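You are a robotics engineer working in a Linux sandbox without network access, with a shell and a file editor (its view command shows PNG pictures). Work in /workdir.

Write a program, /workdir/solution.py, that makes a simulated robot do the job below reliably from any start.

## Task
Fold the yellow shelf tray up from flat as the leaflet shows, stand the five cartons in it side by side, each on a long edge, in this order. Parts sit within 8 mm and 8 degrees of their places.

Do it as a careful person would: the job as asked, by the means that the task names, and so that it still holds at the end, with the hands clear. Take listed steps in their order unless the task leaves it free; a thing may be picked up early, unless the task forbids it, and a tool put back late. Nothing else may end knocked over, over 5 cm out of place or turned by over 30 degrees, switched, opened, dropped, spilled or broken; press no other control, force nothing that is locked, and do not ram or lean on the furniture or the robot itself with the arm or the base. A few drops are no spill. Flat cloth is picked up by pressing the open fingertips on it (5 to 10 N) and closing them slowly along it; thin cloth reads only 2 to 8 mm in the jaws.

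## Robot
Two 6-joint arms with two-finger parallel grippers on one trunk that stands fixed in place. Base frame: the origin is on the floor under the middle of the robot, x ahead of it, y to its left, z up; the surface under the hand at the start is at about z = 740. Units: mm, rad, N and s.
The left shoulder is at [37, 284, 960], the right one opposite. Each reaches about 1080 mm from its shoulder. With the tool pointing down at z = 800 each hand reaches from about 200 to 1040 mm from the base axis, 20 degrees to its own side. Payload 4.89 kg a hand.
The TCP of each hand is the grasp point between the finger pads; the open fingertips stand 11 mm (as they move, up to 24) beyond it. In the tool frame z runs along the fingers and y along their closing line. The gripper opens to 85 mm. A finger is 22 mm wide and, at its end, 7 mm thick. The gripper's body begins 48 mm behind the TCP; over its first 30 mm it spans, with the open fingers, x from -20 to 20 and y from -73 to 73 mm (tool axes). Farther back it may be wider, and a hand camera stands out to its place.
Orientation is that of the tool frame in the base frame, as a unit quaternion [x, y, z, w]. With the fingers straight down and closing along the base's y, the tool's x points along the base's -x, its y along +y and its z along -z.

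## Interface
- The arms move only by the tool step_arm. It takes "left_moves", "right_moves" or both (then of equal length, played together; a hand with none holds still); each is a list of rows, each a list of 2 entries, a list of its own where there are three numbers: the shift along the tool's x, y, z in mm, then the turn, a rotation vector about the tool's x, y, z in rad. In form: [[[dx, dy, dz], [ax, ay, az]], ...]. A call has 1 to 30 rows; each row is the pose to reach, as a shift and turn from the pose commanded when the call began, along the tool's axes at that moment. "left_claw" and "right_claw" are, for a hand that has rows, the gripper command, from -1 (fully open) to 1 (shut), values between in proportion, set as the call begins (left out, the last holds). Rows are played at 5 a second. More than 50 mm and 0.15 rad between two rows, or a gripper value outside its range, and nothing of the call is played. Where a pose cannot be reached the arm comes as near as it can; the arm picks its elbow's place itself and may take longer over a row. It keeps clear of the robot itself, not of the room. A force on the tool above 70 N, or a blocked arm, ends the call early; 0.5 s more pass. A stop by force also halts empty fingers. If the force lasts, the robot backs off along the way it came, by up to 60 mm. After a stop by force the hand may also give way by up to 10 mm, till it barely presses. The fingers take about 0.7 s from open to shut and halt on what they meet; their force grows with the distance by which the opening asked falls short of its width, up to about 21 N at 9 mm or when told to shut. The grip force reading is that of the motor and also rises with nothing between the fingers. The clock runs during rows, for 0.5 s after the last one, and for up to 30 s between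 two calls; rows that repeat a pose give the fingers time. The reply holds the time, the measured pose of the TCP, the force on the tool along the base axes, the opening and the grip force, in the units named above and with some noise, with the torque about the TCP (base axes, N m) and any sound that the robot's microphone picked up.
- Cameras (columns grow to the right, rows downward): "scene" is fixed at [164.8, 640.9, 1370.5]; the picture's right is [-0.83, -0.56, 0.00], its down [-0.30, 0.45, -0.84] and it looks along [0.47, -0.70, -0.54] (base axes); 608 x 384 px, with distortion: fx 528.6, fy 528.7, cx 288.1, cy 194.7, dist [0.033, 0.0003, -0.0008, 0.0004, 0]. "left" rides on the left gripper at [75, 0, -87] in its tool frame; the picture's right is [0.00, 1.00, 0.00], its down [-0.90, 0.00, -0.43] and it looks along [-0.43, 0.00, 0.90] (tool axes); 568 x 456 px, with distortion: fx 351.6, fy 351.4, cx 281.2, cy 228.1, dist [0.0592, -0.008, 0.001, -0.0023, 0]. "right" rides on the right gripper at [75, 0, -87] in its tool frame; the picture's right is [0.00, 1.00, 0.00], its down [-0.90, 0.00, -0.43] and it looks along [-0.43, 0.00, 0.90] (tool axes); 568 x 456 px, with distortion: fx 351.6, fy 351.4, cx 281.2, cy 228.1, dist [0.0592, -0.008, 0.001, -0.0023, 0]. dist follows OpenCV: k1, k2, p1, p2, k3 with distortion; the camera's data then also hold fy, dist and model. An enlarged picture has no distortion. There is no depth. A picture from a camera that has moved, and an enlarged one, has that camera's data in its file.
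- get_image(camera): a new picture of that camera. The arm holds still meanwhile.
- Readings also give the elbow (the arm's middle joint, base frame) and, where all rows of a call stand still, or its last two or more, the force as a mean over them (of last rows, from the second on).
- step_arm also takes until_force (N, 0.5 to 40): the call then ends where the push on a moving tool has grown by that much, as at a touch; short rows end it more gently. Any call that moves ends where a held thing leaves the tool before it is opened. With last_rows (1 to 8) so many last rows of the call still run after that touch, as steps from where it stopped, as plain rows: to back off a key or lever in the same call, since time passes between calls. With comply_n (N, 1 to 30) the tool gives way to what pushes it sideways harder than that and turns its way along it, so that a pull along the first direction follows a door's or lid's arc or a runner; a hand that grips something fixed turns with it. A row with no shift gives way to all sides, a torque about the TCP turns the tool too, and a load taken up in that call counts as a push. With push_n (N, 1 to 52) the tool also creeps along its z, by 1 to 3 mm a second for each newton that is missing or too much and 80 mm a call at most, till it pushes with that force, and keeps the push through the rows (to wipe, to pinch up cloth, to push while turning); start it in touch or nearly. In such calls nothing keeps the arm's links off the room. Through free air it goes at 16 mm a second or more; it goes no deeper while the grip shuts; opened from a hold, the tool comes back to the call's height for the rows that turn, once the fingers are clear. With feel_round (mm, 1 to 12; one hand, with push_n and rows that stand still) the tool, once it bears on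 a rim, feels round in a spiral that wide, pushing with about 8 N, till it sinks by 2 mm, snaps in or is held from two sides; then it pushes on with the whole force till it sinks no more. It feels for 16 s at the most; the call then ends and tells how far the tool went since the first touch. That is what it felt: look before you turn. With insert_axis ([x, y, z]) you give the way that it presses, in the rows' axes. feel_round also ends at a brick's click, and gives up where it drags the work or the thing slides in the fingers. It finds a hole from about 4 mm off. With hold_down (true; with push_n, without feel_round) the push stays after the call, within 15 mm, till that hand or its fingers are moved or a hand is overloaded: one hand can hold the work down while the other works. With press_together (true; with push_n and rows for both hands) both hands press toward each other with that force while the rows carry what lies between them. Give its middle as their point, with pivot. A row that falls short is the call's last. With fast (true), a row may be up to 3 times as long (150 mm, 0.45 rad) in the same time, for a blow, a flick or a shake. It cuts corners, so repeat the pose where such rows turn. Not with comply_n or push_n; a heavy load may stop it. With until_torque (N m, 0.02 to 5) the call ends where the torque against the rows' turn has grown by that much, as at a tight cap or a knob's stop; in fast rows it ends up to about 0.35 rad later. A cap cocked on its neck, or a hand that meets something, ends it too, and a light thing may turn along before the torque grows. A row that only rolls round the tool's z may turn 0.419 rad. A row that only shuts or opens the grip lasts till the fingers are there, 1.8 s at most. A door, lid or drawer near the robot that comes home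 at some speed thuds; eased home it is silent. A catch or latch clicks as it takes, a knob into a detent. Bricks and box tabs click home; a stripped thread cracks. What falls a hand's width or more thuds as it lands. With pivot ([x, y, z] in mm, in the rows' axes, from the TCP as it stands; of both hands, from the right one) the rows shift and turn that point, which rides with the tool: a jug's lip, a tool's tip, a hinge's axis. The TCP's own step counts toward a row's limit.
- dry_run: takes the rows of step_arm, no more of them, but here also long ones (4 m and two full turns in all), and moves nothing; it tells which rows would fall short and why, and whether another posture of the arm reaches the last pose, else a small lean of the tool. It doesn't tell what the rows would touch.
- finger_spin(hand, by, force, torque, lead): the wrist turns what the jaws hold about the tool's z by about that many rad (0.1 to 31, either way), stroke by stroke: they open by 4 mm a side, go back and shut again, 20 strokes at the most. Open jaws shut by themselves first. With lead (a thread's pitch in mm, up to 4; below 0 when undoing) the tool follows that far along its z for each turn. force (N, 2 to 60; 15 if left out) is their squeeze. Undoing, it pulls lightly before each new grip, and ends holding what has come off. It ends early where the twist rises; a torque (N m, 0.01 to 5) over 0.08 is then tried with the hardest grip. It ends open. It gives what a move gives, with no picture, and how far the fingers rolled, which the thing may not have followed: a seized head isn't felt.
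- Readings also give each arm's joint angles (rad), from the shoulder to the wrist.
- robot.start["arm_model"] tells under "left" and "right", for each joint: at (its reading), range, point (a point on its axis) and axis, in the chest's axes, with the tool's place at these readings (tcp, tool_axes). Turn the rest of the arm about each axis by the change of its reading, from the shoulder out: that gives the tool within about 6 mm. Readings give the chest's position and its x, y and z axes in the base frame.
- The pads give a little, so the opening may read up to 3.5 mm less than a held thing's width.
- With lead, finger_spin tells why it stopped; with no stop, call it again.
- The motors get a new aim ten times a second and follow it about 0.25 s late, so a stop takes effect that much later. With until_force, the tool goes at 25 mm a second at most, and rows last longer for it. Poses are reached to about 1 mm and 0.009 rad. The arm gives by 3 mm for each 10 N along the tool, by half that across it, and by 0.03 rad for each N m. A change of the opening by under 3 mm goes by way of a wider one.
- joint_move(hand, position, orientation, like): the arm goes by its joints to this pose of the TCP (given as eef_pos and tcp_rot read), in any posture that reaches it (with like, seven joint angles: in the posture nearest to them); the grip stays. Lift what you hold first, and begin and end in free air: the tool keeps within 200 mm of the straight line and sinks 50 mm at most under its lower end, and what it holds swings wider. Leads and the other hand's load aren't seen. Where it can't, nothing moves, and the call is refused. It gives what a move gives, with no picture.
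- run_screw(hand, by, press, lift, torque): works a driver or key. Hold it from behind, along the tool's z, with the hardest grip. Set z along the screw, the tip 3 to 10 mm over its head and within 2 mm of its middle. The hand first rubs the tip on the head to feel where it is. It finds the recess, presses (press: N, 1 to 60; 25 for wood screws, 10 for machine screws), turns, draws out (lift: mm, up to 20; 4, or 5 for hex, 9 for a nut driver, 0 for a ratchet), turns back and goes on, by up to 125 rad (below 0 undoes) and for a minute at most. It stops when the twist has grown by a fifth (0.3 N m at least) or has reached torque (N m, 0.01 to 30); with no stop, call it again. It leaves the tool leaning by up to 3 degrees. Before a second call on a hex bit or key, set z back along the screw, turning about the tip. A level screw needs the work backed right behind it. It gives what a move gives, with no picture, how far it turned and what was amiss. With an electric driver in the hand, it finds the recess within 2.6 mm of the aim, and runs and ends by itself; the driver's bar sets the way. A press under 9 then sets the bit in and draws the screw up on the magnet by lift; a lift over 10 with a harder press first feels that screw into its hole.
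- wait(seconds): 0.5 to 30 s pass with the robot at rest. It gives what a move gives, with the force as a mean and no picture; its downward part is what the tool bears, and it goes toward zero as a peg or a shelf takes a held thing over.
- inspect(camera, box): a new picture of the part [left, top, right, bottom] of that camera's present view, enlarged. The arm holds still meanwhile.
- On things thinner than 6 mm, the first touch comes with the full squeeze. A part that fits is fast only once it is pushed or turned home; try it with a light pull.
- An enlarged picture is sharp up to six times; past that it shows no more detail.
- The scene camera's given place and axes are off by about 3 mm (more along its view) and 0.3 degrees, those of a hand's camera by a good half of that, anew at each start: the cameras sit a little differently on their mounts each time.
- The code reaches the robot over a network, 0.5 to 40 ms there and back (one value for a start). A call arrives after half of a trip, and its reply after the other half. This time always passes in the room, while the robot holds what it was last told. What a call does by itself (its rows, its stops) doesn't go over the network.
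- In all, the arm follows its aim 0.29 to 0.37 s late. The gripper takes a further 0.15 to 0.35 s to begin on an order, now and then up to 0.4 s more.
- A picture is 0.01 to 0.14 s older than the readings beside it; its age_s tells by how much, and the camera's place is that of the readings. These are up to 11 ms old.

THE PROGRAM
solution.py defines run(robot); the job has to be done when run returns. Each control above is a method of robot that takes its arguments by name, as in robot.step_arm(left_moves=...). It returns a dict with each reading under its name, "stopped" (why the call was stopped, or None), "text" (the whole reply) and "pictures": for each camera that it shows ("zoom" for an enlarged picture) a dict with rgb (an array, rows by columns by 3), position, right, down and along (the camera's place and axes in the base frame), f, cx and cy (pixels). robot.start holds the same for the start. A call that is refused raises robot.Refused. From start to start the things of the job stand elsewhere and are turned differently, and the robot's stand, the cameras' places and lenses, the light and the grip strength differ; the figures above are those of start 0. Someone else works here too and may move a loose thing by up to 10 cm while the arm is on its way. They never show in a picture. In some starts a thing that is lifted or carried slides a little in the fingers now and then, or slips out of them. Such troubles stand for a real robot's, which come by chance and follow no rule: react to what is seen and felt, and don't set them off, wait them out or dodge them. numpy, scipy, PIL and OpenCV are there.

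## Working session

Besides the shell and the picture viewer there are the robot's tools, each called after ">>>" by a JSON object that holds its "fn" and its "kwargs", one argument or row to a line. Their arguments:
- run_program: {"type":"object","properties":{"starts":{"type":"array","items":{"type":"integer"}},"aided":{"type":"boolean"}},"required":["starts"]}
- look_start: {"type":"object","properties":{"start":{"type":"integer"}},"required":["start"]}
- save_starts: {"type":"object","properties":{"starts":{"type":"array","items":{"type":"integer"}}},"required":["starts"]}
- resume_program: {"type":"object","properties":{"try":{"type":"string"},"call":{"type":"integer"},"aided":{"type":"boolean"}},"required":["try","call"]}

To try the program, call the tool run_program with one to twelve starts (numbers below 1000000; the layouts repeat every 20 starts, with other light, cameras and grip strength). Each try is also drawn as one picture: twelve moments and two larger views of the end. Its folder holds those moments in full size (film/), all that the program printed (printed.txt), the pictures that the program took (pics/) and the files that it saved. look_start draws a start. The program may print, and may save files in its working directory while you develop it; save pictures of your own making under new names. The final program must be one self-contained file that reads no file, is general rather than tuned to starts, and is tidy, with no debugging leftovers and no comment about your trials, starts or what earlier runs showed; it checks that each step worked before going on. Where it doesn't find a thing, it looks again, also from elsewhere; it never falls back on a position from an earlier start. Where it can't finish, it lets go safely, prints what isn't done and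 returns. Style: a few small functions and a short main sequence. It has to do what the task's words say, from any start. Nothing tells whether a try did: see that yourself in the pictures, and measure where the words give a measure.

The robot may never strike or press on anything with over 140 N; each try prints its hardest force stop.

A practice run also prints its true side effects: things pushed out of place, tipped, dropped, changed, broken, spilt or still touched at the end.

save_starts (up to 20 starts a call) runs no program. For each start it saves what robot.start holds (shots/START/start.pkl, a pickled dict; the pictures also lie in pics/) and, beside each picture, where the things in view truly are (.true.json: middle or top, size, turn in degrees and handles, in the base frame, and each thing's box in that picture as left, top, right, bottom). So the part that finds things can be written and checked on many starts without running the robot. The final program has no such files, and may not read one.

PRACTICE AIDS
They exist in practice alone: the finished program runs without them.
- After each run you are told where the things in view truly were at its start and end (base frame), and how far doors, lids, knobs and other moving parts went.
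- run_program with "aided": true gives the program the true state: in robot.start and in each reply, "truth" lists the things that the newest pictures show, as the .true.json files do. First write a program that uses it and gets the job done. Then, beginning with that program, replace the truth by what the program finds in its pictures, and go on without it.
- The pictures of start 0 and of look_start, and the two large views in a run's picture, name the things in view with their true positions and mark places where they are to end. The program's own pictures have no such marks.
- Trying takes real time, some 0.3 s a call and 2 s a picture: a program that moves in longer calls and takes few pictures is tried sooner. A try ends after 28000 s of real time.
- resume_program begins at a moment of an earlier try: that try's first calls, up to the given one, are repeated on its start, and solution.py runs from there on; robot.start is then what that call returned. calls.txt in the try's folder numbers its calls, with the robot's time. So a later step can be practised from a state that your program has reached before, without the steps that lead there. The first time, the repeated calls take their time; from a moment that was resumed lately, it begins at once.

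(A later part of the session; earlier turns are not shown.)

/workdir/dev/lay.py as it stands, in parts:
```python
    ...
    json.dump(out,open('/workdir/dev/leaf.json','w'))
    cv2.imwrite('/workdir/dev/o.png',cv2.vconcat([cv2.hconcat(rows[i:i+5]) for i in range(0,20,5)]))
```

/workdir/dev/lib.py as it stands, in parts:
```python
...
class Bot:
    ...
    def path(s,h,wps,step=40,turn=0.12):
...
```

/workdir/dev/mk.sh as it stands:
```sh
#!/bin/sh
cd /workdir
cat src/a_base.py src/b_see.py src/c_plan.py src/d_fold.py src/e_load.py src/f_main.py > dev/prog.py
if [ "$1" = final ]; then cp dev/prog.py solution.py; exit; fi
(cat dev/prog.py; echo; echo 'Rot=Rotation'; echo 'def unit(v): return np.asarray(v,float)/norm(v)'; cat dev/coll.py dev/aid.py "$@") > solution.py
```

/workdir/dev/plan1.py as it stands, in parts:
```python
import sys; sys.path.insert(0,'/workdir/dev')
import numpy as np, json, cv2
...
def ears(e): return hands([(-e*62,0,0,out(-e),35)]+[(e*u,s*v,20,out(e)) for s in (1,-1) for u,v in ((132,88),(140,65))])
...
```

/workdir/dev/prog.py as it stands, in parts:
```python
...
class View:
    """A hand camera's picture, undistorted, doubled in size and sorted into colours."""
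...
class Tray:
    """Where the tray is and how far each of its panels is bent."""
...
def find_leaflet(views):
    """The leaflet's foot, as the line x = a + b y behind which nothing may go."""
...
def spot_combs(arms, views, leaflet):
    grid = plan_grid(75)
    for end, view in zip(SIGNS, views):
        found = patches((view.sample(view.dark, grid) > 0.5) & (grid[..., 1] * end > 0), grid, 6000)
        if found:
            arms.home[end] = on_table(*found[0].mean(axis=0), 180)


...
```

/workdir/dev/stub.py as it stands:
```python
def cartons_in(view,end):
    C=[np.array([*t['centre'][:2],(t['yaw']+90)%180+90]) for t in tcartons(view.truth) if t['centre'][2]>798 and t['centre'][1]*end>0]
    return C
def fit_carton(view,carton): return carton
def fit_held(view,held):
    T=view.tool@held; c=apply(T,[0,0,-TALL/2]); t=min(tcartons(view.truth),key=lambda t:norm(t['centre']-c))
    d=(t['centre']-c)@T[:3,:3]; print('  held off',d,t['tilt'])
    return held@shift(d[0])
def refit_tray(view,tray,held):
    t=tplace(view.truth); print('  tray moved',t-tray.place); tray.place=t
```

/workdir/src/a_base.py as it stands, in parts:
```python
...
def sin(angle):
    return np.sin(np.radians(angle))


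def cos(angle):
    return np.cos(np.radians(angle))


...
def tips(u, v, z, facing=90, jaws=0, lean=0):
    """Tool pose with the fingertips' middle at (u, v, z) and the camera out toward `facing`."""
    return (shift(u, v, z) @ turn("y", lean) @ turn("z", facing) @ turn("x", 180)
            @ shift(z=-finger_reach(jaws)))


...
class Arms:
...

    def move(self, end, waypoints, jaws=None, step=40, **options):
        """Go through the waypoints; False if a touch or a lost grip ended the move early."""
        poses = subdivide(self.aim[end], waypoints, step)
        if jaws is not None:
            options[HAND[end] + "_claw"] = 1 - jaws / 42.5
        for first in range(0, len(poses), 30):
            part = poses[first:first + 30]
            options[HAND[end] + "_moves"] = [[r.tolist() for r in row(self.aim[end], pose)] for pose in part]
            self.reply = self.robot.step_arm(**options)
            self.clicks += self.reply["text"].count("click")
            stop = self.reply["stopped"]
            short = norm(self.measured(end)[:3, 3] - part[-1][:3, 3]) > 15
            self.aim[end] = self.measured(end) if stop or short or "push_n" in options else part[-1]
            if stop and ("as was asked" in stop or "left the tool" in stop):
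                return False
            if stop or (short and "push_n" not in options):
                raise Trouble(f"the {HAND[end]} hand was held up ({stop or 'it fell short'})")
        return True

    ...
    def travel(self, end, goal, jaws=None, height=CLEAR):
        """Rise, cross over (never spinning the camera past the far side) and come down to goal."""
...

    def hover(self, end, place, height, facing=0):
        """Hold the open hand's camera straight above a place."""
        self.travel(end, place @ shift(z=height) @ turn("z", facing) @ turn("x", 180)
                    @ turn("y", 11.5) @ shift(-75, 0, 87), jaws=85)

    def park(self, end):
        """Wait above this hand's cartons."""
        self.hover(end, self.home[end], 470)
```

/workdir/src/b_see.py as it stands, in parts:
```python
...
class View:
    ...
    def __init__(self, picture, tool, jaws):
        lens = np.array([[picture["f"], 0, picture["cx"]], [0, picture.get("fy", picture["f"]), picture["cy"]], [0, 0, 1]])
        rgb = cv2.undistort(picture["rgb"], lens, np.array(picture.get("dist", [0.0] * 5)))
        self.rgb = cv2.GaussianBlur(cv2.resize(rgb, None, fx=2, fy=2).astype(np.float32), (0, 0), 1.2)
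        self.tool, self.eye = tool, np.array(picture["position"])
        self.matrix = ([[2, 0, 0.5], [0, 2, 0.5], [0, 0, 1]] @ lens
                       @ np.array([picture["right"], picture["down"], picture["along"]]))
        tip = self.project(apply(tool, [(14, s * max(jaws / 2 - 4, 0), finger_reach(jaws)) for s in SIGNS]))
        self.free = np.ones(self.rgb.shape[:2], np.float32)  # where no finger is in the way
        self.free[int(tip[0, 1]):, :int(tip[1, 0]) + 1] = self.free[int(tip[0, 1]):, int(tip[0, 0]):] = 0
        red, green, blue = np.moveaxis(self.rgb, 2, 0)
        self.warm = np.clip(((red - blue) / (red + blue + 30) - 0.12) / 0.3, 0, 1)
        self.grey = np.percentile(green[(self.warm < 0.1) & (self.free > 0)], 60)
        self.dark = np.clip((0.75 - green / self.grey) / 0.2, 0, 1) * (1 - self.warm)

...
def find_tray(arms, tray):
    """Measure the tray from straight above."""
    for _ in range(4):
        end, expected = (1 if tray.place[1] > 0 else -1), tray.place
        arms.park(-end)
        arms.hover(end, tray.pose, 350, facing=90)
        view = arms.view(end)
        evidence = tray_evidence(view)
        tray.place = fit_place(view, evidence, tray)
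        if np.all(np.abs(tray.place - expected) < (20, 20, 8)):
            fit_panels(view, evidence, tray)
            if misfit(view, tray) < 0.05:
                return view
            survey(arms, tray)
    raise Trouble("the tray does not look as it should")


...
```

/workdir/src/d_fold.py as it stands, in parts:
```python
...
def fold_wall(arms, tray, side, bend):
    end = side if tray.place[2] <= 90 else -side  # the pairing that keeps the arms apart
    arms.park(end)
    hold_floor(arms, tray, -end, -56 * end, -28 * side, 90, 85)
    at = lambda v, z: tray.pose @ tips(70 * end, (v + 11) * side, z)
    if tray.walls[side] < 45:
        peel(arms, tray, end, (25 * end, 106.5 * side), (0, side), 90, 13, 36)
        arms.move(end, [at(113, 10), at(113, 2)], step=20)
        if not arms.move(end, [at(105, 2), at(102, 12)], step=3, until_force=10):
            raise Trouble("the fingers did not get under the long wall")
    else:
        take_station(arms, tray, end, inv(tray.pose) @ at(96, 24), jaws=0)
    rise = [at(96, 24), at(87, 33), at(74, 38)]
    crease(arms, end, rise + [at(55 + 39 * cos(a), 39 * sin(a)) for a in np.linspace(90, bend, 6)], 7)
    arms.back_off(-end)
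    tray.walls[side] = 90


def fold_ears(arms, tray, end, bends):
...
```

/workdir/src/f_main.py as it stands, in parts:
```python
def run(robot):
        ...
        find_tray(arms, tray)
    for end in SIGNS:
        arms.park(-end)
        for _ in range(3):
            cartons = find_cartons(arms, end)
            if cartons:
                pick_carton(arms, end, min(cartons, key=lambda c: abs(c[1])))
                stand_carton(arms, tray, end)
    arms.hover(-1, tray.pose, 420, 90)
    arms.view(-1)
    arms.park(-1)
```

View /workdir/start0/pics/000_scene.png

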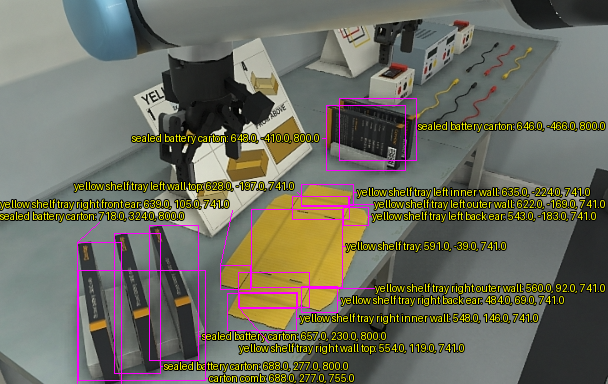

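```bash
cd /workdir; dev/mk.sh dev/stub.py; python -c "import ast;ast.parse(open('solution.py').read())"
```

```text
(no output)
```

>>> {"fn": "run_program", "kwargs": {
  "starts": [7],
  "aided": true
}}

```text
start 7: the program crashed; ended at 9 s after 5 calls; force stops 0; side effects: none; picture: runs/023_start7/film.png
truly, at the start (base frame, mm): yellow shelf tray middle [706.0, -24.0, 741.0], turned -91.0 degrees; sealed battery carton middle [794.0, 347.0, 800.0], turned -8.0 degrees; sealed battery carton middle [786.0, 292.0, 800.0], turned -8.0 degrees; sealed battery carton middle [779.0, 236.0, 800.0], turned -8.0 degrees; sealed battery carton middle [663.0, -314.0, 800.0], turned -35.0 degrees; sealed battery carton middle [631.0, -360.0, 800.0], turned -35.0 degrees; carton comb middle [647.0, -337.0, 755.0], turned -125.0 degrees; yellow shelf tray right inner wall middle [701.0, -214.0, 741.0], turned to -0.0 degrees (shut 90.0, open 0.0); yellow shelf tray right wall top middle [702.0, -186.0, 741.0], turned to -0.0 degrees (shut 90.0, open 0.0); yellow shelf tray right outer wall middle [703.0, -158.0, 741.0], turned to 0.0 degrees (shut 90.0, open 0.0); yellow shelf tray right front ear middle [623.0, -151.0, 741.0], turned to 0.0 degrees (shut 90.0, open 0.0); yellow shelf tray right back ear middle [782.0, -155.0, 741.0], turned to 0.0 degrees (shut 90.0, open 0.0); yellow shelf tray left front ear middle [629.0, 107.0, 741.0], turned to -0.0 degrees (shut 90.0, open 0.0); yellow shelf tray left inner wall middle [710.0, 166.0, 741.0], turned to -0.0 degrees (shut 90.0, open 0.0); yellow shelf tray left wall top middle [709.0, 139.0, 741.0], turned to -0.0 degrees (shut 90.0, open 0.0); carton comb middle [786.0, 292.0,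 755.0], turned -98.0 degrees
truly, at the end (base frame, mm): yellow shelf tray middle [706.0, -24.0, 741.0], turned -91.0 degrees; sealed battery carton middle [794.0, 347.0, 800.0], turned -8.0 degrees; sealed battery carton middle [786.0, 292.0, 800.0], turned -8.0 degrees; sealed battery carton middle [779.0, 236.0, 800.0], turned -8.0 degrees; sealed battery carton middle [663.0, -314.0, 800.0], turned -35.0 degrees; sealed battery carton middle [631.0, -360.0, 800.0], turned -35.0 degrees; carton comb middle [786.0, 292.0, 755.0], turned -98.0 degrees; yellow shelf tray left inner wall middle [710.0, 166.0, 741.0], turned to -0.0 degrees (shut 90.0, open 0.0); yellow shelf tray left wall top middle [709.0, 139.0, 741.0], turned to -0.0 degrees (shut 90.0, open 0.0); yellow shelf tray left back ear middle [788.0, 104.0, 741.0], turned to 0.0 degrees (shut 90.0, open 0.0); yellow shelf tray left outer wall middle [709.0, 110.0, 741.0], turned to 0.0 degrees (shut 90.0, open 0.0)
truly, parts that move: yellow shelf tray right inner wall turns from 90 (shut) to 0 (open) degrees: -0 at the start, -0 to -0 on the way, -0 at the end; yellow shelf tray right wall top turns from 90 (shut) to 0 (open) degrees: -0 at the start, -0 to -0 on the way, -0 at the end; yellow shelf tray right outer wall turns from 90 (shut) to 0 (open) degrees: 0 at the start, 0 to 0 on the way, 0 at the end; yellow shelf tray right front ear turns from 90 (shut) to 0 (open) degrees: 0 at the start, 0 to 0 on the way, 0 at the end; yellow shelf tray right back ear turns from 90 (shut) to 0 (open) degrees: 0 at the start, 0 to 0 on the way, 0 at the end; yellow shelf tray left front ear turns from 90 (shut) to 0 (open) degrees: -0 at the start, -0 to -0 on the way, -0 at the end; yellow shelf tray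 left inner wall turns from 90 (shut) to 0 (open) degrees: -0 at the start, -0 to -0 on the way, -0 at the end; yellow shelf tray left wall top turns from 90 (shut) to 0 (open) degrees: -0 at the start, -0 to -0 on the way, -0 at the end
Traceback (most recent call last):
  File "solution.py", line 793, in run
    try: _run(robot)
         ~~~~^^^^^^^
  File "solution.py", line 656, in run
    find_tray(arms, tray)
    ~~~~~~~~~^^^^^^^^^^^^
  File "solution.py", line 770, in find_tray
    v=_find_tray(arms,tray); t=tplace(v.truth)
  File "solution.py", line 364, in find_tray
    arms.park(-end)
    ~~~~~~~~~^^^^^^
  File "solution.py", line 167, in park
    self.hover(end, self.home[end], 470)
    ~~~~~~~~~~^^^^^^^^^^^^^^^^^^^^^^^^^^
  File "solution.py", line 162, in hover
    self.travel(end, place @ shift(z=height) @ turn("z", facing) @ turn("x", 180)
    ~~~~~~~~~~~^^^^^^^^^^^^^^^^^^^^^^^^^^^^^^^^^^^^^^^^^^^^^^^^^^^^^^^^^^^^^^^^^^
  File "solution.py", line 154, in travel
    return self.move(end, path, jaws)
           ~~~~~~~~~^^^^^^^^^^^^^^^^^
  File "solution.py", line 785, in _m
    r=_move(self,end,waypoints,jaws,step,**o)
  File "solution.py", line 130, in move
    raise Trouble(f"the {HAND[end]} hand was held up ({stop or 'it fell short'})")
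<run_path>.Trouble: the left hand was held up (it fell short)
```

```bash
cd /workdir; cat runs/023_start7/calls.txt | cut -c1-300; cat runs/023_start7/printed.txt | head; ls runs/023_start7 runs/023_start7/pics
cat > dev/ld.py <<'E'
import sys,pickle,numpy as np,cv2,time,glob
sys.path.insert(0,'/workdir/dev')
from prog import *
np.set_printoptions(suppress=True,precision=1,linewidth=160)
def load(run):
    p=glob.glob(f'/workdir/runs/{run:03d}_*')[0]
    return pickle.load(open(p+'/log.pkl','rb'))
def rgb(e): return cv2.imdecode(e['pic']['rgb'],1)
def mkview(e):
    p=dict(e['pic']); p['rgb']=rgb(e); return View(p,e['tool'],e['jaws'])
def mktray(e):
    t=Tray(); t.__dict__.update(pickle.loads(pickle.dumps(e['tray']))); return t
def tparts(T): return {''.join(w[0] for w in t['name'].replace('yellow shelf tray','').split()) or 'b':t for t in T or [] if 'shelf' in t['name']}
def tcartons(T): return [t for t in T or [] if t['name']=='sealed battery carton']
def sheet(ims,cols=3,w=500,name='/workdir/dev/o.png'):
    ims=[cv2.resize(np.uint8(np.clip(i,0,255)),(w,int(w*i.shape[0]/i.shape[1])),interpolation=cv2.INTER_AREA) for i in ims]
    ims=[i if i.ndim==3 else np.dstack([i]*3) for i in ims]
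    h=max(i.shape[0] for i in ims); ims=[np.pad(i,((0,h-i.shape[0]),(0,0),(0,0))) for i in ims]
    while len(ims)%cols: ims.append(ims[0]*0)
    cv2.imwrite(name,cv2.vconcat([cv2.hconcat(ims[i:i+cols]) for i in range(0,len(ims),cols)])[...,::-1])
E
cat > /tmp/t.py <<'E'
import sys; sys.path.insert(0,'/workdir/dev')
from ld import *
L=load(23); V=[mkview(e) for e in L]
print(find_leaflet(V),[v.grey for v in V])
class A: home={}
spot_combs(A,V,None); print(A.home)
sheet([rgb(e) for e in L]+[v.dark*255 for v in V],2)
E
python /tmp/t.py
```

```text
1 2.0 s step_arm
2 4.4 s step_arm
3 4.4 s get_image
4 4.9 s get_image
5 9.1 s step_arm
Traceback (most recent call last):
  File "solution.py", line 793, in run
    try: _run(robot)
         ~~~~^^^^^^^
  File "solution.py", line 656, in run
    find_tray(arms, tray)
runs/023_start7:
calls.txt
film
film.png
log.pkl
pics
printed.txt
solution.py

runs/023_start7/pics:
000_left.json
000_left.png
000_right.json
000_right.png
000_scene.json
000_scene.png
003_left.json
003_left.png
004_right.json
004_right.png
(np.float64(962.6053), np.float64(-0.029999999999999694)) [np.float32(157.2304), np.float32(137.02354)]
{1: array([[ -1. ,  -0. ,   0. , 795.4],
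       [  0. ,  -1. ,   0. , 301.9],
       [  0. ,   0. ,   1. , 740. ],
       [  0. ,   0. ,   0. ,   1. ]]), -1: array([[  -1. ,   -0. ,    0. ,  647. ],
       [   0. ,   -1. ,    0. , -334.4],
       [   0. ,    0. ,    1. ,  740. ],
       [   0. ,    0. ,    0. ,    1. ]])}
```

View /workdir/dev/o.png

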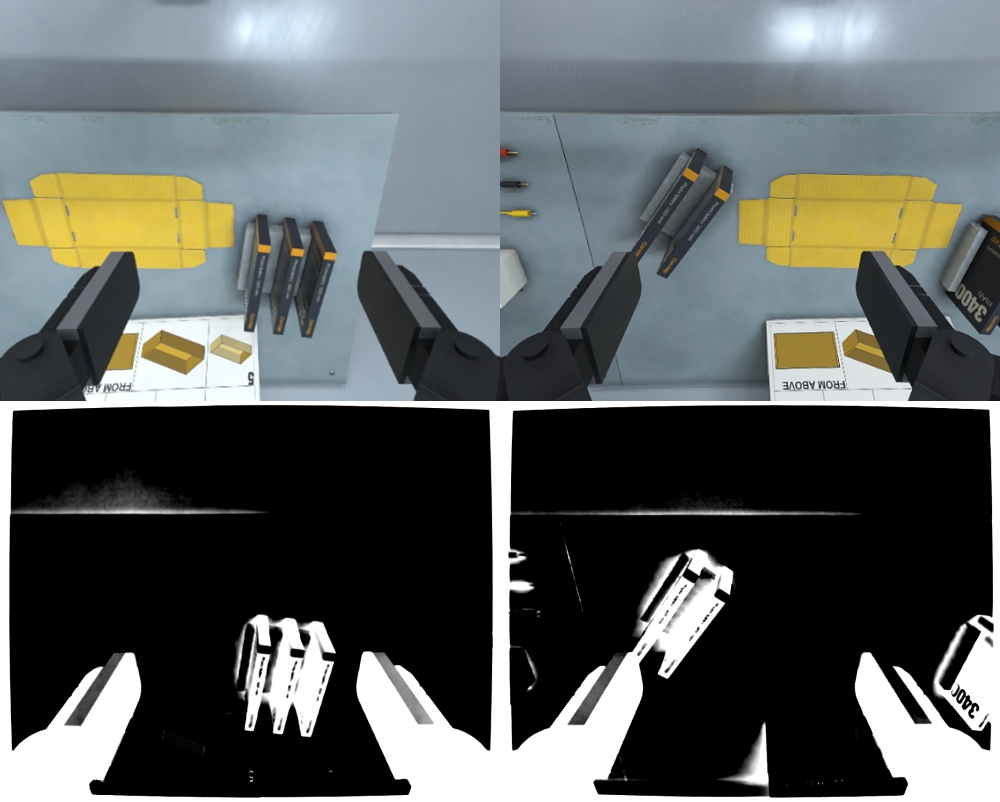

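```bash
cd /workdir; python - <<'E'
import re
p='src/a_base.py'; s=open(p).read()
old=s[s.index('    def hover('):]
new='''    def hover(self, end, place, height, facing=0):
        """Hold the open hand where its camera has a place in full view, clear of the fingers."""
        self.travel(end, place @ tips(22 * cos(facing), 22 * sin(facing), height, facing, 85), jaws=85)

    def park(self, end):
        """Wait above this hand's cartons."""
        self.hover(end, self.home[end], 370)
'''
open(p,'w').write(s.replace(old,new))
p='src/b_see.py'; s=open(p).read()
old=s[s.index('        rgb = cv2.undistort'):s.index('        tip = self.project')]
new='''        large = np.array([[2, 0, 0.5], [0, 2, 0.5], [0, 0, 1]]) @ lens
        size = 2 * picture["rgb"].shape[1], 2 * picture["rgb"].shape[0]
        maps = cv2.initUndistortRectifyMap(lens, np.array(picture.get("dist", [0.0] * 5)), None, large, size, cv2.CV_32F)
        rgb = cv2.remap(np.float32(picture["rgb"]), *maps, cv2.INTER_LINEAR, borderMode=cv2.BORDER_REPLICATE)
        self.rgb, self.tool, self.eye = cv2.GaussianBlur(rgb, (0, 0), 1.2), tool, np.array(picture["position"])
        self.matrix = large @ np.array([picture["right"], picture["down"], picture["along"]])
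'''
s=s.replace(old,new)
s=s.replace('''self.free = np.ones(self.rgb.shape[:2], np.float32)  # where no finger is in the way''','''self.free = cv2.remap(np.ones(picture["rgb"].shape[:2], np.float32), *maps, cv2.INTER_NEAREST)''')
s=s.replace('arms.hover(end, tray.pose, 350, facing=90)','arms.hover(end, tray.pose, 260, facing=90)')
open(p,'w').write(s)
p='src/f_main.py'; s=open(p).read()
s=s.replace('tray.pose, 420, 90','tray.pose, 320, 90'); open(p,'w').write(s)
E
dev/mk.sh dev/stub.py; python /tmp/t.py
```

```text
(np.float64(962.5772000000001), np.float64(-0.029999999999999694)) [np.float32(158.76466), np.float32(138.96172)]
{1: array([[ -1. ,  -0. ,   0. , 795.3],
       [  0. ,  -1. ,   0. , 301.1],
       [  0. ,   0. ,   1. , 740. ],
       [  0. ,   0. ,   0. ,   1. ]]), -1: array([[  -1. ,   -0. ,    0. ,  647. ],
       [   0. ,   -1. ,    0. , -334.5],
       [   0. ,    0. ,    1. ,  740. ],
       [   0. ,    0. ,    0. ,    1. ]])}
```

>>> {"fn": "run_program", "kwargs": {
  "starts": [7],
  "aided": true
}}

```text
start 7: the program crashed; ended at 67 s after 33 calls; force stops 0; side effects: none; picture: runs/024_start7/film.png
truly, at the start (base frame, mm): yellow shelf tray middle [706.0, -24.0, 741.0], turned -91.0 degrees; sealed battery carton middle [794.0, 347.0, 800.0], turned -8.0 degrees; sealed battery carton middle [786.0, 292.0, 800.0], turned -8.0 degrees; sealed battery carton middle [779.0, 236.0, 800.0], turned -8.0 degrees; sealed battery carton middle [663.0, -314.0, 800.0], turned -35.0 degrees; sealed battery carton middle [631.0, -360.0, 800.0], turned -35.0 degrees; carton comb middle [647.0, -337.0, 755.0], turned -125.0 degrees; yellow shelf tray right inner wall middle [701.0, -214.0, 741.0], turned to -0.0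 degrees (shut 90.0, open 0.0); yellow shelf tray right wall top middle [702.0, -186.0, 741.0], turned to -0.0 degrees (shut 90.0, open 0.0); yellow shelf tray right outer wall middle [703.0, -158.0, 741.0], turned to 0.0 degrees (shut 90.0, open 0.0); yellow shelf tray right front ear middle [623.0, -151.0, 741.0], turned to 0.0 degrees (shut 90.0, open 0.0); yellow shelf tray right back ear middle [782.0, -155.0, 741.0], turned to 0.0 degrees (shut 90.0, open 0.0); yellow shelf tray left front ear middle [629.0, 107.0, 741.0], turned to -0.0 degrees (shut 90.0, open 0.0); yellow shelf tray left inner wall middle [710.0, 166.0, 741.0], turned to -0.0 degrees (shut 90.0, open 0.0); yellow shelf tray left wall top middle [709.0, 139.0, 741.0], turned to -0.0 degrees (shut 90.0, open 0.0); carton comb middle [786.0, 292.0, 755.0], turned -98.0 degrees
truly, at the end (base frame, mm): yellow shelf tray middle [707.0, -25.0, 741.0], turned -92.0 degrees; sealed battery carton middle [794.0, 347.0, 800.0], turned -8.0 degrees; sealed battery carton middle [786.0, 292.0, 800.0], turned -8.0 degrees; sealed battery carton middle [779.0, 236.0, 800.0], turned -8.0 degrees; sealed battery carton middle [663.0, -314.0, 800.0], turned -35.0 degrees; sealed battery carton middle [631.0, -360.0, 800.0], turned -35.0 degrees; yellow shelf tray front wall middle [625.0, -22.0, 741.0], turned to 0.1 degrees (shut 90.0, open 0.0); yellow shelf tray left outer wall middle [710.0, 109.0, 741.0], turned to 0.1 degrees (shut 90.0, open 0.0); yellow shelf tray left front ear middle [631.0, 107.0, 741.0], turned to 0.1 degrees (shut 90.0, open 0.0); yellow shelf tray back wall middle [761.0, -26.0, 767.0], turned to 91.5 degrees (shut 90.0, open 0.0); yellow shelf tray right back ear middle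 [767.0, -154.0, 766.0], turned to -22.9 degrees (shut 90.0, open 0.0); yellow shelf tray left back ear middle [774.0, 101.0, 766.0], turned to -22.9 degrees (shut 90.0, open 0.0); yellow shelf tray left wall top middle [711.0, 138.0, 741.0], turned to -0.0 degrees (shut 90.0, open 0.0); yellow shelf tray left inner wall middle [712.0, 165.0, 741.0], turned to -0.0 degrees (shut 90.0, open 0.0); yellow shelf tray right outer wall middle [703.0, -159.0, 741.0], turned to 0.0 degrees (shut 90.0, open 0.0); yellow shelf tray right wall top middle [702.0, -187.0, 741.0], turned to -0.0 degrees (shut 90.0, open 0.0)
truly, parts that move: yellow shelf tray right inner wall turns from 90 (shut) to 0 (open) degrees: -0 at the start, -0 to -0 on the way, -0 at the end; yellow shelf tray right wall top turns from 90 (shut) to 0 (open) degrees: -0 at the start, -0 to -0 on the way, -0 at the end; yellow shelf tray right outer wall turns from 90 (shut) to 0 (open) degrees: 0 at the start, 0 to 0 on the way, 0 at the end; yellow shelf tray right front ear turns from 90 (shut) to 0 (open) degrees: 0 at the start, 0 to 0 on the way, 0 at the end; yellow shelf tray right back ear turns from 90 (shut) to 0 (open) degrees: 0 at the start, -46.5 to 0 on the way, -22.9 at the end; yellow shelf tray left front ear turns from 90 (shut) to 0 (open) degrees: -0 at the start, -0 to 0.1 on the way, 0.1 at the end; yellow shelf tray left inner wall turns from 90 (shut) to 0 (open) degrees: -0 at the start, -0 to -0 on the way, -0 at the end; yellow shelf tray left wall top turns from 90 (shut) to 0 (open) degrees: -0 at the start, -0 to -0 on the way, -0 at the end
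11 tray [706.4 -24.9  88.9] err [ 0.4 -0.9  0.2] walls [0. 0.] ends [0. 2. 0. 2.] clicks 0 | 
Traceback (most recent call last):
  File "solution.py", line 793, in run
    try: _run(robot)
         ~~~~^^^^^^^
  File "solution.py", line 663, in run
    fold_wall(arms, tray, side, 156)
    ~~~~~~~~~^^^^^^^^^^^^^^^^^^^^^^^
  File "solution.py", line 536, in fold_wall
    arms.back_off(-end)
    ~~~~~~~~~~~~~^^^^^^
  File "solution.py", line 141, in back_off
    self.move(end, [shift(*offset) @ self.aim[end]] * 2, step=25)
    ~~~~~~~~~^^^^^^^^^^^^^^^^^^^^^^^^^^^^^^^^^^^^^^^^^^^^^^^^^^^^
  File "solution.py", line 785, in _m
    r=_move(self,end,waypoints,jaws,step,**o)
  File "solution.py", line 130, in move
    raise Trouble(f"the {HAND[end]} hand was held up ({stop or 'it fell short'})")
<run_path>.Trouble: the left hand was held up (it fell short)
```

View /workdir/runs/024_start7/film.png

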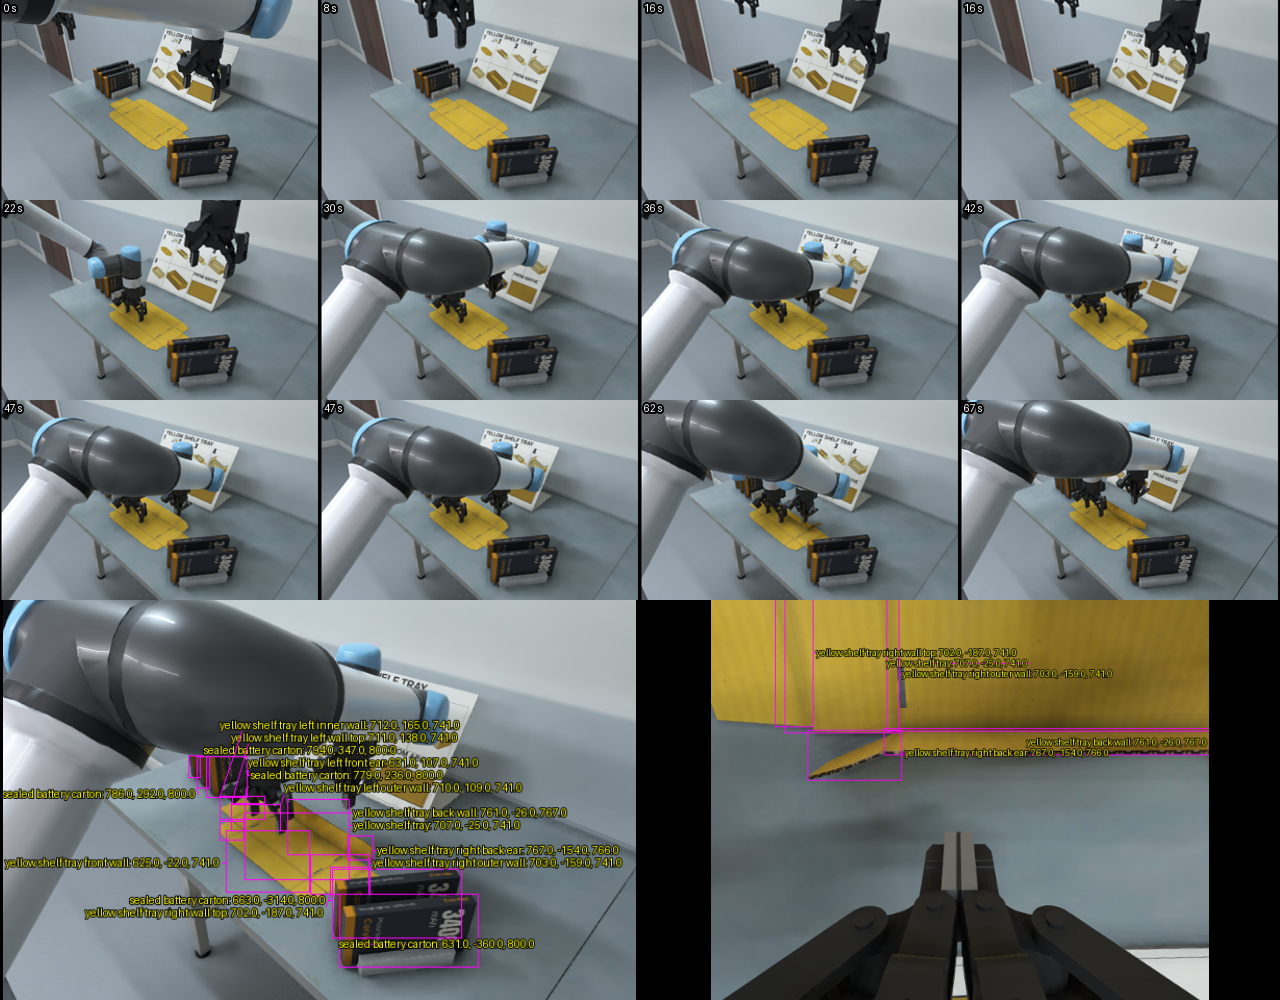

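```bash
cd /workdir; cat runs/024_start7/calls.txt | tr '\n' ';'; echo; for r in 014 015 016 017 018; do echo == $r; cut -c1-220 runs/${r}_start7/printed.txt | head -12; done; grep -n "def fold_wall" -A32 dev/lib.py
```

```text
1 2.0 s step_arm;2 4.4 s step_arm;3 4.4 s get_image;4 4.7 s get_image;5 8.1 s step_arm;6 10.8 s step_arm;7 10.9 s get_image;8 12.8 s step_arm;9 12.8 s get_image;10 15.7 s step_arm;11 15.7 s get_image;12 17.0 s step_arm;13 20.2 s step_arm;14 20.2 s get_image;15 21.9 s step_arm;16 23.4 s step_arm;17 25.2 s step_arm;18 29.5 s step_arm;19 29.5 s get_image;20 31.4 s step_arm;21 33.0 s step_arm;22 33.9 s step_arm;23 35.9 s step_arm;24 38.4 s step_arm;25 41.9 s wait;26 43.2 s step_arm;27 44.9 s step_arm;28 47.0 s step_arm;29 51.6 s step_arm;30 62.1 s wait;31 64.5 s step_arm;32 65.6 s step_arm;33 66.9 s step_arm;
== 014
left p=[ 25.2 117.7  23.8] f=[ 1.3 12.2  3.7] w=0.0 right p=[-56.8 -27.7  11.6] f=[-7.7  6.9 34. ] w=85.8
left p=[ 25.7 108.1  53.3] f=[1.9 6.1 0.7] w=0.0
 {'b': ([707.0, -23.0, 741.0], -91.0, 0), 'fw': 34.3}
rest {'b': ([707.0, -23.0, 741.0], -91.0, 0), 'fw': 11.2}
left p=[69.1 29.4 44.6] f=[ 3.1 11.7 10.4] w=0.0
 {'b': ([707.0, -23.0, 741.0], -91.0, 0), 'fw': 151.2, 'lfe': -27.9, 'rfe': -27.9}
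10 left p=[69.  24.6 37.8] f=[1.3 8.1 7.8] w=0.0  {'b': ([707.0, -23.0, 741.0], -91.0, 0), 'fw': 162.5, 'lfe': -72.6, 'rfe': -72.6}
7 left p=[68.7 24.6 37.2] f=[ 0.7  7.6 11.6] w=0.0  {'b': ([707.0, -23.0, 741.0], -91.0, 0), 'fw': 163.4, 'lfe': -75.6, 'rfe': -75.6}
5 left p=[68.8 24.2 36.6] f=[ 2.   7.4 14.7] w=0.0  {'b': ([707.0, -23.0, 741.0], -91.0, 0), 'fw': 164.3, 'lfe': -78.5, 'rfe': -78.5}
released {'b': ([707.0, -23.0, 741.0], -91.0, 0), 'fw': 93.1, 'lfe': -40.9, 'rfe': -40.9}
OFF right 18.80930620730073
right p=[ -28.2 -117.1   25.8] f=[  2.3 -14.8   0.2] w=0.3 left p=[54.4 24.9 12.1] f=[ 2.8 11.3 34.2] w=85.5
== 015
bent {'b': ([707.0, -23.0, 741.0], -91.0, 0), 'fw': 126.8}
bent {'b': ([707.0, -23.0, 741.0], -91.0, 0), 'fw': 133.1}
dwell 0 {'b': ([707.0, -23.0, 741.0], -91.0, 0), 'fw': 69.1}
bent {'b': ([707.0, -23.0, 741.0], -91.0, 0), 'fw': 133.5}
dwell 0 {'b': ([707.0, -23.0, 741.0], -91.0, 0), 'fw': 71.9}
bent {'b': ([707.0, -23.0, 741.0], -91.0, 0), 'fw': 134.4}
dwell 0 {'b': ([707.0, -23.0, 741.0], -91.0, 0), 'fw': 73.9}
bent {'b': ([708.0, -23.0, 741.0], -91.0, 0), 'fw': 133.9}
dwell 10 {'b': ([708.0, -22.0, 741.0], -91.0, 0), 'fw': 79.0}
bent {'b': ([708.0, -22.0, 741.0], -91.0, 0), 'fw': 133.0}
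dwell 30 {'b': ([708.0, -22.0, 741.0], -91.0, 0), 'fw': 79.0}
bent {'b': ([708.0, -22.0, 741.0], -91.0, 0), 'fw': 132.6}
== 016
left p=[ 25.2 117.4  24. ] f=[ 3.1 13.7  3.5] w=0.0 right p=[-55.9 -27.8  11.8] f=[-2.   6.3 32.7] w=85.5
left p=[ 25.7 108.   53.3] f=[2.5 6.6 1.2] w=0.0
 {'b': ([707.0, -24.0, 741.0], -92.0, 0), 'fw': 34.4}
rest {'b': ([707.0, -24.0, 741.0], -91.0, 0), 'fw': 14.5}
left p=[68.9 31.9 45. ] f=[-1.8  9.2  9.3] w=0.0
 {'b': ([707.0, -24.0, 741.0], -91.0, 0), 'fw': 148.8, 'lfe': -21.7, 'rfe': -21.7}
released {'b': ([707.0, -23.0, 741.0], -92.0, 0), 'fw': 90.5, 'lfe': -19.1, 'rfe': -19.1}
right p=[ -25.9 -117.8   25.3] f=[  0.1 -12.7   0.3] w=0.0 left p=[54.3 27.3 11.9] f=[ 3.2  8.4 36.3] w=85.7
right p=[ -26.1 -107.9   55.3] f=[-0.2 -6.1  1.4] w=0.0
 {'bw': 36.8, 'b': ([707.0, -23.0, 741.0], -92.0, 0), 'fw': 90.5, 'lfe': -19.0}
rest {'bw': 16.1, 'b': ([707.0, -24.0, 741.0], -92.0, 0), 'fw': 90.5, 'lfe': -19.0, 'rfe': -19.0}
right p=[-70.1 -33.5  45.5] f=[-1.5 -9.   8.8] w=0.0
== 017
start {'bw': 85.9, 'b': ([711.0, -24.0, 741.0], -93.0, 0), 'fw': 87.4, 'lbe': 87.1, 'lfe': 94.0, 'rbe': 93.9, 'rfe': 95.5}
grip left p=[-1.2 58.5 41. ] f=[-0.3 -1.3  0.2] w=2.0
left p=[-0.4 56.8 43.1] f=[ 0.6  0.1 -0.1] w=2.0
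carried {'bw': 85.9, 'b': ([603.0, 96.0, 741.0], -92.0, 0), 'fw': 89.2, 'lbe': 86.9, 'lfe': 93.9, 'rbe': 93.7, 'rfe': 95.4}
right p=[-225.5    0.6   23.9] f=[-6.9  1.2 -0.2] w=0.2 left p=[55.1 -0.7 24.2] f=[ 1.4  5.3 31. ] w=36.6
right p=[-214.3    0.5   60.3] f=[-2.1 -0.1  1. ] w=0.2
 {'bw': 85.9, 'b': ([603.0, 96.0, 741.0], -92.0, 0), 'fw': 89.2, 'lbe': 86.9, 'lfe': 93.9, 'rbe': 93.7, 'riw': 15.0, 'row': 2.5, 'rwt': 21.9}
rest {'bw': 85.9, 'b': ([603.0, 96.0, 741.0], -92.0, 0), 'fw': 89.2, 'lbe': 86.9, 'lfe': 93.9, 'rwt': 7.2}
right p=[-203.5    0.7   64.3] f=[-0.5 -0.2  0.5] w=0.2
 {'bw': 85.9, 'b': ([604.0, 96.0, 741.0], -92.0, 0), 'fw': 89.2, 'lbe': 86.9, 'lfe': 93.9, 'rfe': 95.4, 'riw': 16.2, 'row': 2.7, 'rwt': 36.5}
right p=[-171.2    1.3   90.9] f=[-0.4  1.3  1. ] w=0.2
 {'bw': 85.9, 'b': ([604.0, 96.0, 741.0], -92.0, 0), 'fw': 89.2, 'lbe': 86.9, 'lfe': 93.9, 'rbe': 93.7, 'rfe': 95.4, 'riw': 15.2, 'row': 21.0, 'rwt': 51.8}
== 018
start {'bw': 85.9, 'b': ([603.0, 96.0, 741.0], -92.0, 0), 'fw': 89.2, 'lbe': 86.9, 'lfe': 93.9, 'rbe': 93.7, 'rfe': 95.4}
right p=[-225.6   -0.8   23.9] f=[-6.8  0.5  2. ] w=0.2 left p=[60.4 -1.7 24.1] f=[ 0.5  4.9 30. ] w=36.9
right p=[-211.7   -1.    66.5] f=[-2.1  0.7  0.2] w=0.2
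 {'bw': 85.9, 'b': ([603.0, 96.0, 741.0], -92.0, 0), 'fw': 89.2, 'lbe': 86.9, 'lfe': 93.9, 'rbe': 93.7, 'rfe': 95.4, 'riw': 15.6, 'row': 6.1, 'rwt': 21.5}
rest {'bw': 85.9, 'b': ([603.0, 96.0, 741.0], -92.0, 0), 'fw': 89.2, 'lbe': 86.9, 'lfe': 93.9, 'rbe': 93.7, 'rfe': 95.4, 'riw': 1.8, 'rwt': 6.1}
right p=[-172.3    0.2   54.6] f=[-2.4 -1.4  0.9] w=0.2 o/t/i 8.5 55.3 28.9 ears 95.4 93.7 walls 89.2 85.9 [604.0, 96.0]
right p=[-151.9    0.7   76.5] f=[-0.9 -0.2  0.6] w=0.2 o/t/i 36.6 58.1 24.9 ears 95.4 93.7 walls 89.2 85.9 [604.0, 96.0]
right p=[-122.6    1.1   87. ] f=[-0.7  0.7  1.3] w=0.2 o/t/i 66.1 57.3 23.2 ears 95.4 93.7 walls 89.2 85.9 [604.0, 96.0]
spun o/t/i 64.2 52.7 21.2 ears 95.4 93.7 walls 89.2 85.9 [604.0, 96.0]
open o/t/i 66.1 54.2 21.0 ears 95.4 93.7 walls 89.2 85.9 [604.0, 96.0]
right p=[-147.6    0.8   66.4] f=[-0.3  0.2  1. ] w=39.9 o/t/i 66.2 55.5 21.3 ears 95.4 93.7 walls 89.2 85.9 [604.0, 96.0]
right p=[-107.4    0.8   69.1] f=[-0.6  0.1  1.1] w=39.9 o/t/i 90.6 54.4 21.1 ears 95.5 93.7 walls 89.2 85.9 [604.0, 96.0]
```

```bash
cd /workdir; python - <<'E'
p='src/a_base.py'; s=open(p).read()
s=s.replace("def move(self, end, waypoints, jaws=None, step=40, **options):","def move(self, end, waypoints, jaws=None, step=40, slack=15, **options):")
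s=s.replace("part[-1][:3, 3]) > 15","part[-1][:3, 3]) > slack")
s=s.replace("self.aim[end]] * 2, step=25)","self.aim[end]] * 2, step=25, slack=40)")
open(p,'w').write(s)
p='src/d_fold.py'; s=open(p).read()
s=s.replace("    tray.walls[side] = 90\n","    tray.walls[side] = 90\n    tray.ears[1, side] = tray.ears[-1, side] = -21\n")
open(p,'w').write(s)
E
dev/mk.sh dev/stub.py
```

```text
(no output)
```

>>> {"fn": "run_program", "kwargs": {
  "starts": [7],
  "aided": true
}}

```text
start 7: the program crashed; ended at 375 s after 174 calls; force stops 0; side effects: st tray is still touched; st tray left inner is still touched; picture: runs/025_start7/film.png
truly, at the start (base frame, mm): yellow shelf tray middle [706.0, -24.0, 741.0], turned -91.0 degrees; sealed battery carton middle [794.0, 347.0, 800.0], turned -8.0 degrees; sealed battery carton middle [786.0, 292.0, 800.0], turned -8.0 degrees; sealed battery carton middle [779.0, 236.0, 800.0], turned -8.0 degrees; sealed battery carton middle [663.0, -314.0, 800.0], turned -35.0 degrees; sealed battery carton middle [631.0, -360.0, 800.0], turned -35.0 degrees; carton comb middle [647.0, -337.0, 755.0], turned -125.0 degrees; yellow shelf tray right inner wall middle [701.0, -214.0, 741.0], turned to -0.0 degrees (shut 90.0, open 0.0); yellow shelf tray right wall top middle [702.0, -186.0, 741.0], turned to -0.0 degrees (shut 90.0, open 0.0); yellow shelf tray right outer wall middle [703.0, -158.0, 741.0], turned to 0.0 degrees (shut 90.0, open 0.0); yellow shelf tray right front ear middle [623.0, -151.0, 741.0], turned to 0.0 degrees (shut 90.0, open 0.0); yellow shelf tray right back ear middle [782.0, -155.0, 741.0], turned to 0.0 degrees (shut 90.0, open 0.0); yellow shelf tray left front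 ear middle [629.0, 107.0, 741.0], turned to -0.0 degrees (shut 90.0, open 0.0); yellow shelf tray left inner wall middle [710.0, 166.0, 741.0], turned to -0.0 degrees (shut 90.0, open 0.0); yellow shelf tray left wall top middle [709.0, 139.0, 741.0], turned to -0.0 degrees (shut 90.0, open 0.0); carton comb middle [786.0, 292.0, 755.0], turned -98.0 degrees
truly, at the end (base frame, mm): yellow shelf tray middle [821.0, -117.0, 741.0], turned -90.0 degrees; sealed battery carton middle [779.0, 236.0, 800.0], turned -8.0 degrees; sealed battery carton middle [663.0, -314.0, 800.0], turned -35.0 degrees; sealed battery carton middle [631.0, -360.0, 800.0], turned -35.0 degrees; yellow shelf tray left inner wall middle [821.0, 73.0, 747.0], turned to 1.1 degrees (shut 90.0, open 0.0); yellow shelf tray right front ear middle [789.0, -223.0, 766.0], turned to 88.2 degrees (shut 90.0, open 0.0); yellow shelf tray right back ear middle [854.0, -223.0, 768.0], turned to 87.6 degrees (shut 90.0, open 0.0); yellow shelf tray left wall top middle [821.0, 45.0, 741.0], turned to 10.0 degrees (shut 90.0, open 0.0); yellow shelf tray right outer wall middle [820.0, -251.0, 741.0], turned to 0.2 degrees (shut 90.0, open 0.0); yellow shelf tray back wall middle [878.0, -117.0, 767.0], turned to 84.6 degrees (shut 90.0, open 0.0); yellow shelf tray front wall middle [765.0, -117.0, 767.0], turned to 89.7 degrees (shut 90.0, open 0.0); yellow shelf tray left outer wall middle [821.0, 17.0, 741.0], turned to -0.0 degrees (shut 90.0, open 0.0); yellow shelf tray right wall top middle [820.0, -279.0, 741.0], turned to -0.0 degrees (shut 90.0, open 0.0); yellow shelf tray left back ear middle [854.0, -12.0, 768.0], turned to 90.8 degrees (shut 90.0, open 0.0); yellow shelf tray left front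 ear middle [789.0, -14.0, 766.0], turned to 97.1 degrees (shut 90.0, open 0.0); yellow shelf tray right inner wall middle [820.0, -307.0, 741.0], turned to -0.0 degrees (shut 90.0, open 0.0)
truly, parts that move: yellow shelf tray right inner wall turns from 90 (shut) to 0 (open) degrees: -0 at the start, -0 to -0 on the way, -0 at the end; yellow shelf tray right wall top turns from 90 (shut) to 0 (open) degrees: -0 at the start, -0 to -0 on the way, -0 at the end; yellow shelf tray right outer wall turns from 90 (shut) to 0 (open) degrees: 0 at the start, 0 to 0.2 on the way, 0.2 at the end; yellow shelf tray right front ear turns from 90 (shut) to 0 (open) degrees: 0 at the start, -39.9 to 148.6 on the way, 88.2 at the end; yellow shelf tray right back ear turns from 90 (shut) to 0 (open) degrees: 0 at the start, -46 to 147.4 on the way, 87.6 at the end; yellow shelf tray left front ear turns from 90 (shut) to 0 (open) degrees: -0 at the start, -39.9 to 163 on the way, 97.1 at the end; yellow shelf tray left inner wall turns from 90 (shut) to 0 (open) degrees: -0 at the start, -0.1 to 15 on the way, 1.1 at the end; yellow shelf tray left wall top turns from 90 (shut) to 0 (open) degrees: -0 at the start, -0 to 25 on the way, 10 at the end
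11 tray [706.4 -24.9  88.8] err [ 0.4 -0.9  0. ] walls [0. 0.] ends [0. 2. 0. 2.] clicks 0 | 
76 tray [706.9 -25.9  88.5] err [ 0.9 -0.9 -0. ] walls [ 0.  91.5] ends [0. 2. 0. 1.] clicks 0 | bw=92 lbe=-23 rbe=-23
103 tray [758.6 -54.6 107.9] err [ 0.6 -0.6 -0.1] walls [ 0. 90.] ends [0. 0. 0. 2.] clicks 0 | bw=90 lbe=-23 rbe=-23
166 tray [761.1 -55.4 108.1] err [ 1.1 -0.4  0.1] walls [92.2 90. ] ends [0. 1. 0. 2.] clicks 0 | bw=90 fw=91 lbe=-23 lfe=-20 rbe=-23 rfe=-20
STOP stopped in row 3 (right hand): the held thing left the tool; the commanded pose is now the ['back_off', 'fold_ears']
242 tray [761.4 -55.4 109.2] err [ 1.4 -0.4  0.3] walls [80.2 83.2] ends [0. 2. 0. 1.] clicks 0 | bw=83 fw=80 lbe=91 lfe=97 rbe=-23 rfe=-20
STOP stopped in row 4 (left hand): the held thing left the tool; the commanded pose is now the  ['back_off', 'fold_ears']
317 tray [762.6 -56.1 108.9] err [ 0.6 -0.1 -0. ] walls [100.   85.5] ends [1. 0. 0. 2.] clicks 0 | bw=85 fw=84 lbe=91 lfe=97 rbe=88 rfe=88
342 tray [ 820.6 -117.6   89.8] err [ 0.6 -0.6  0. ] walls [100.   84.8] ends [1. 1. 0. 2.] clicks 0 | bw=85 fw=90 lbe=91 lfe=97 rbe=88 rfe=88
STOP stopped in row 6 (left hand): the force on the tool changed by as much as was asked; the c ['raise_end', 'fold_end']
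Traceback (most recent call last):
  File "solution.py", line 794, in run
    try: _run(robot)
         ~~~~^^^^^^^
  File "solution.py", line 672, in run
    fold_end(arms, tray, end)
    ~~~~~~~~^^^^^^^^^^^^^^^^^
  File "solution.py", line 600, in fold_end
    raise_end(arms, tray, end)
    ~~~~~~~~~^^^^^^^^^^^^^^^^^
  File "solution.py", line 561, in raise_end
    raise Trouble("the fingers did not get under the end flap")
<run_path>.Trouble: the fingers did not get under the end flap
```

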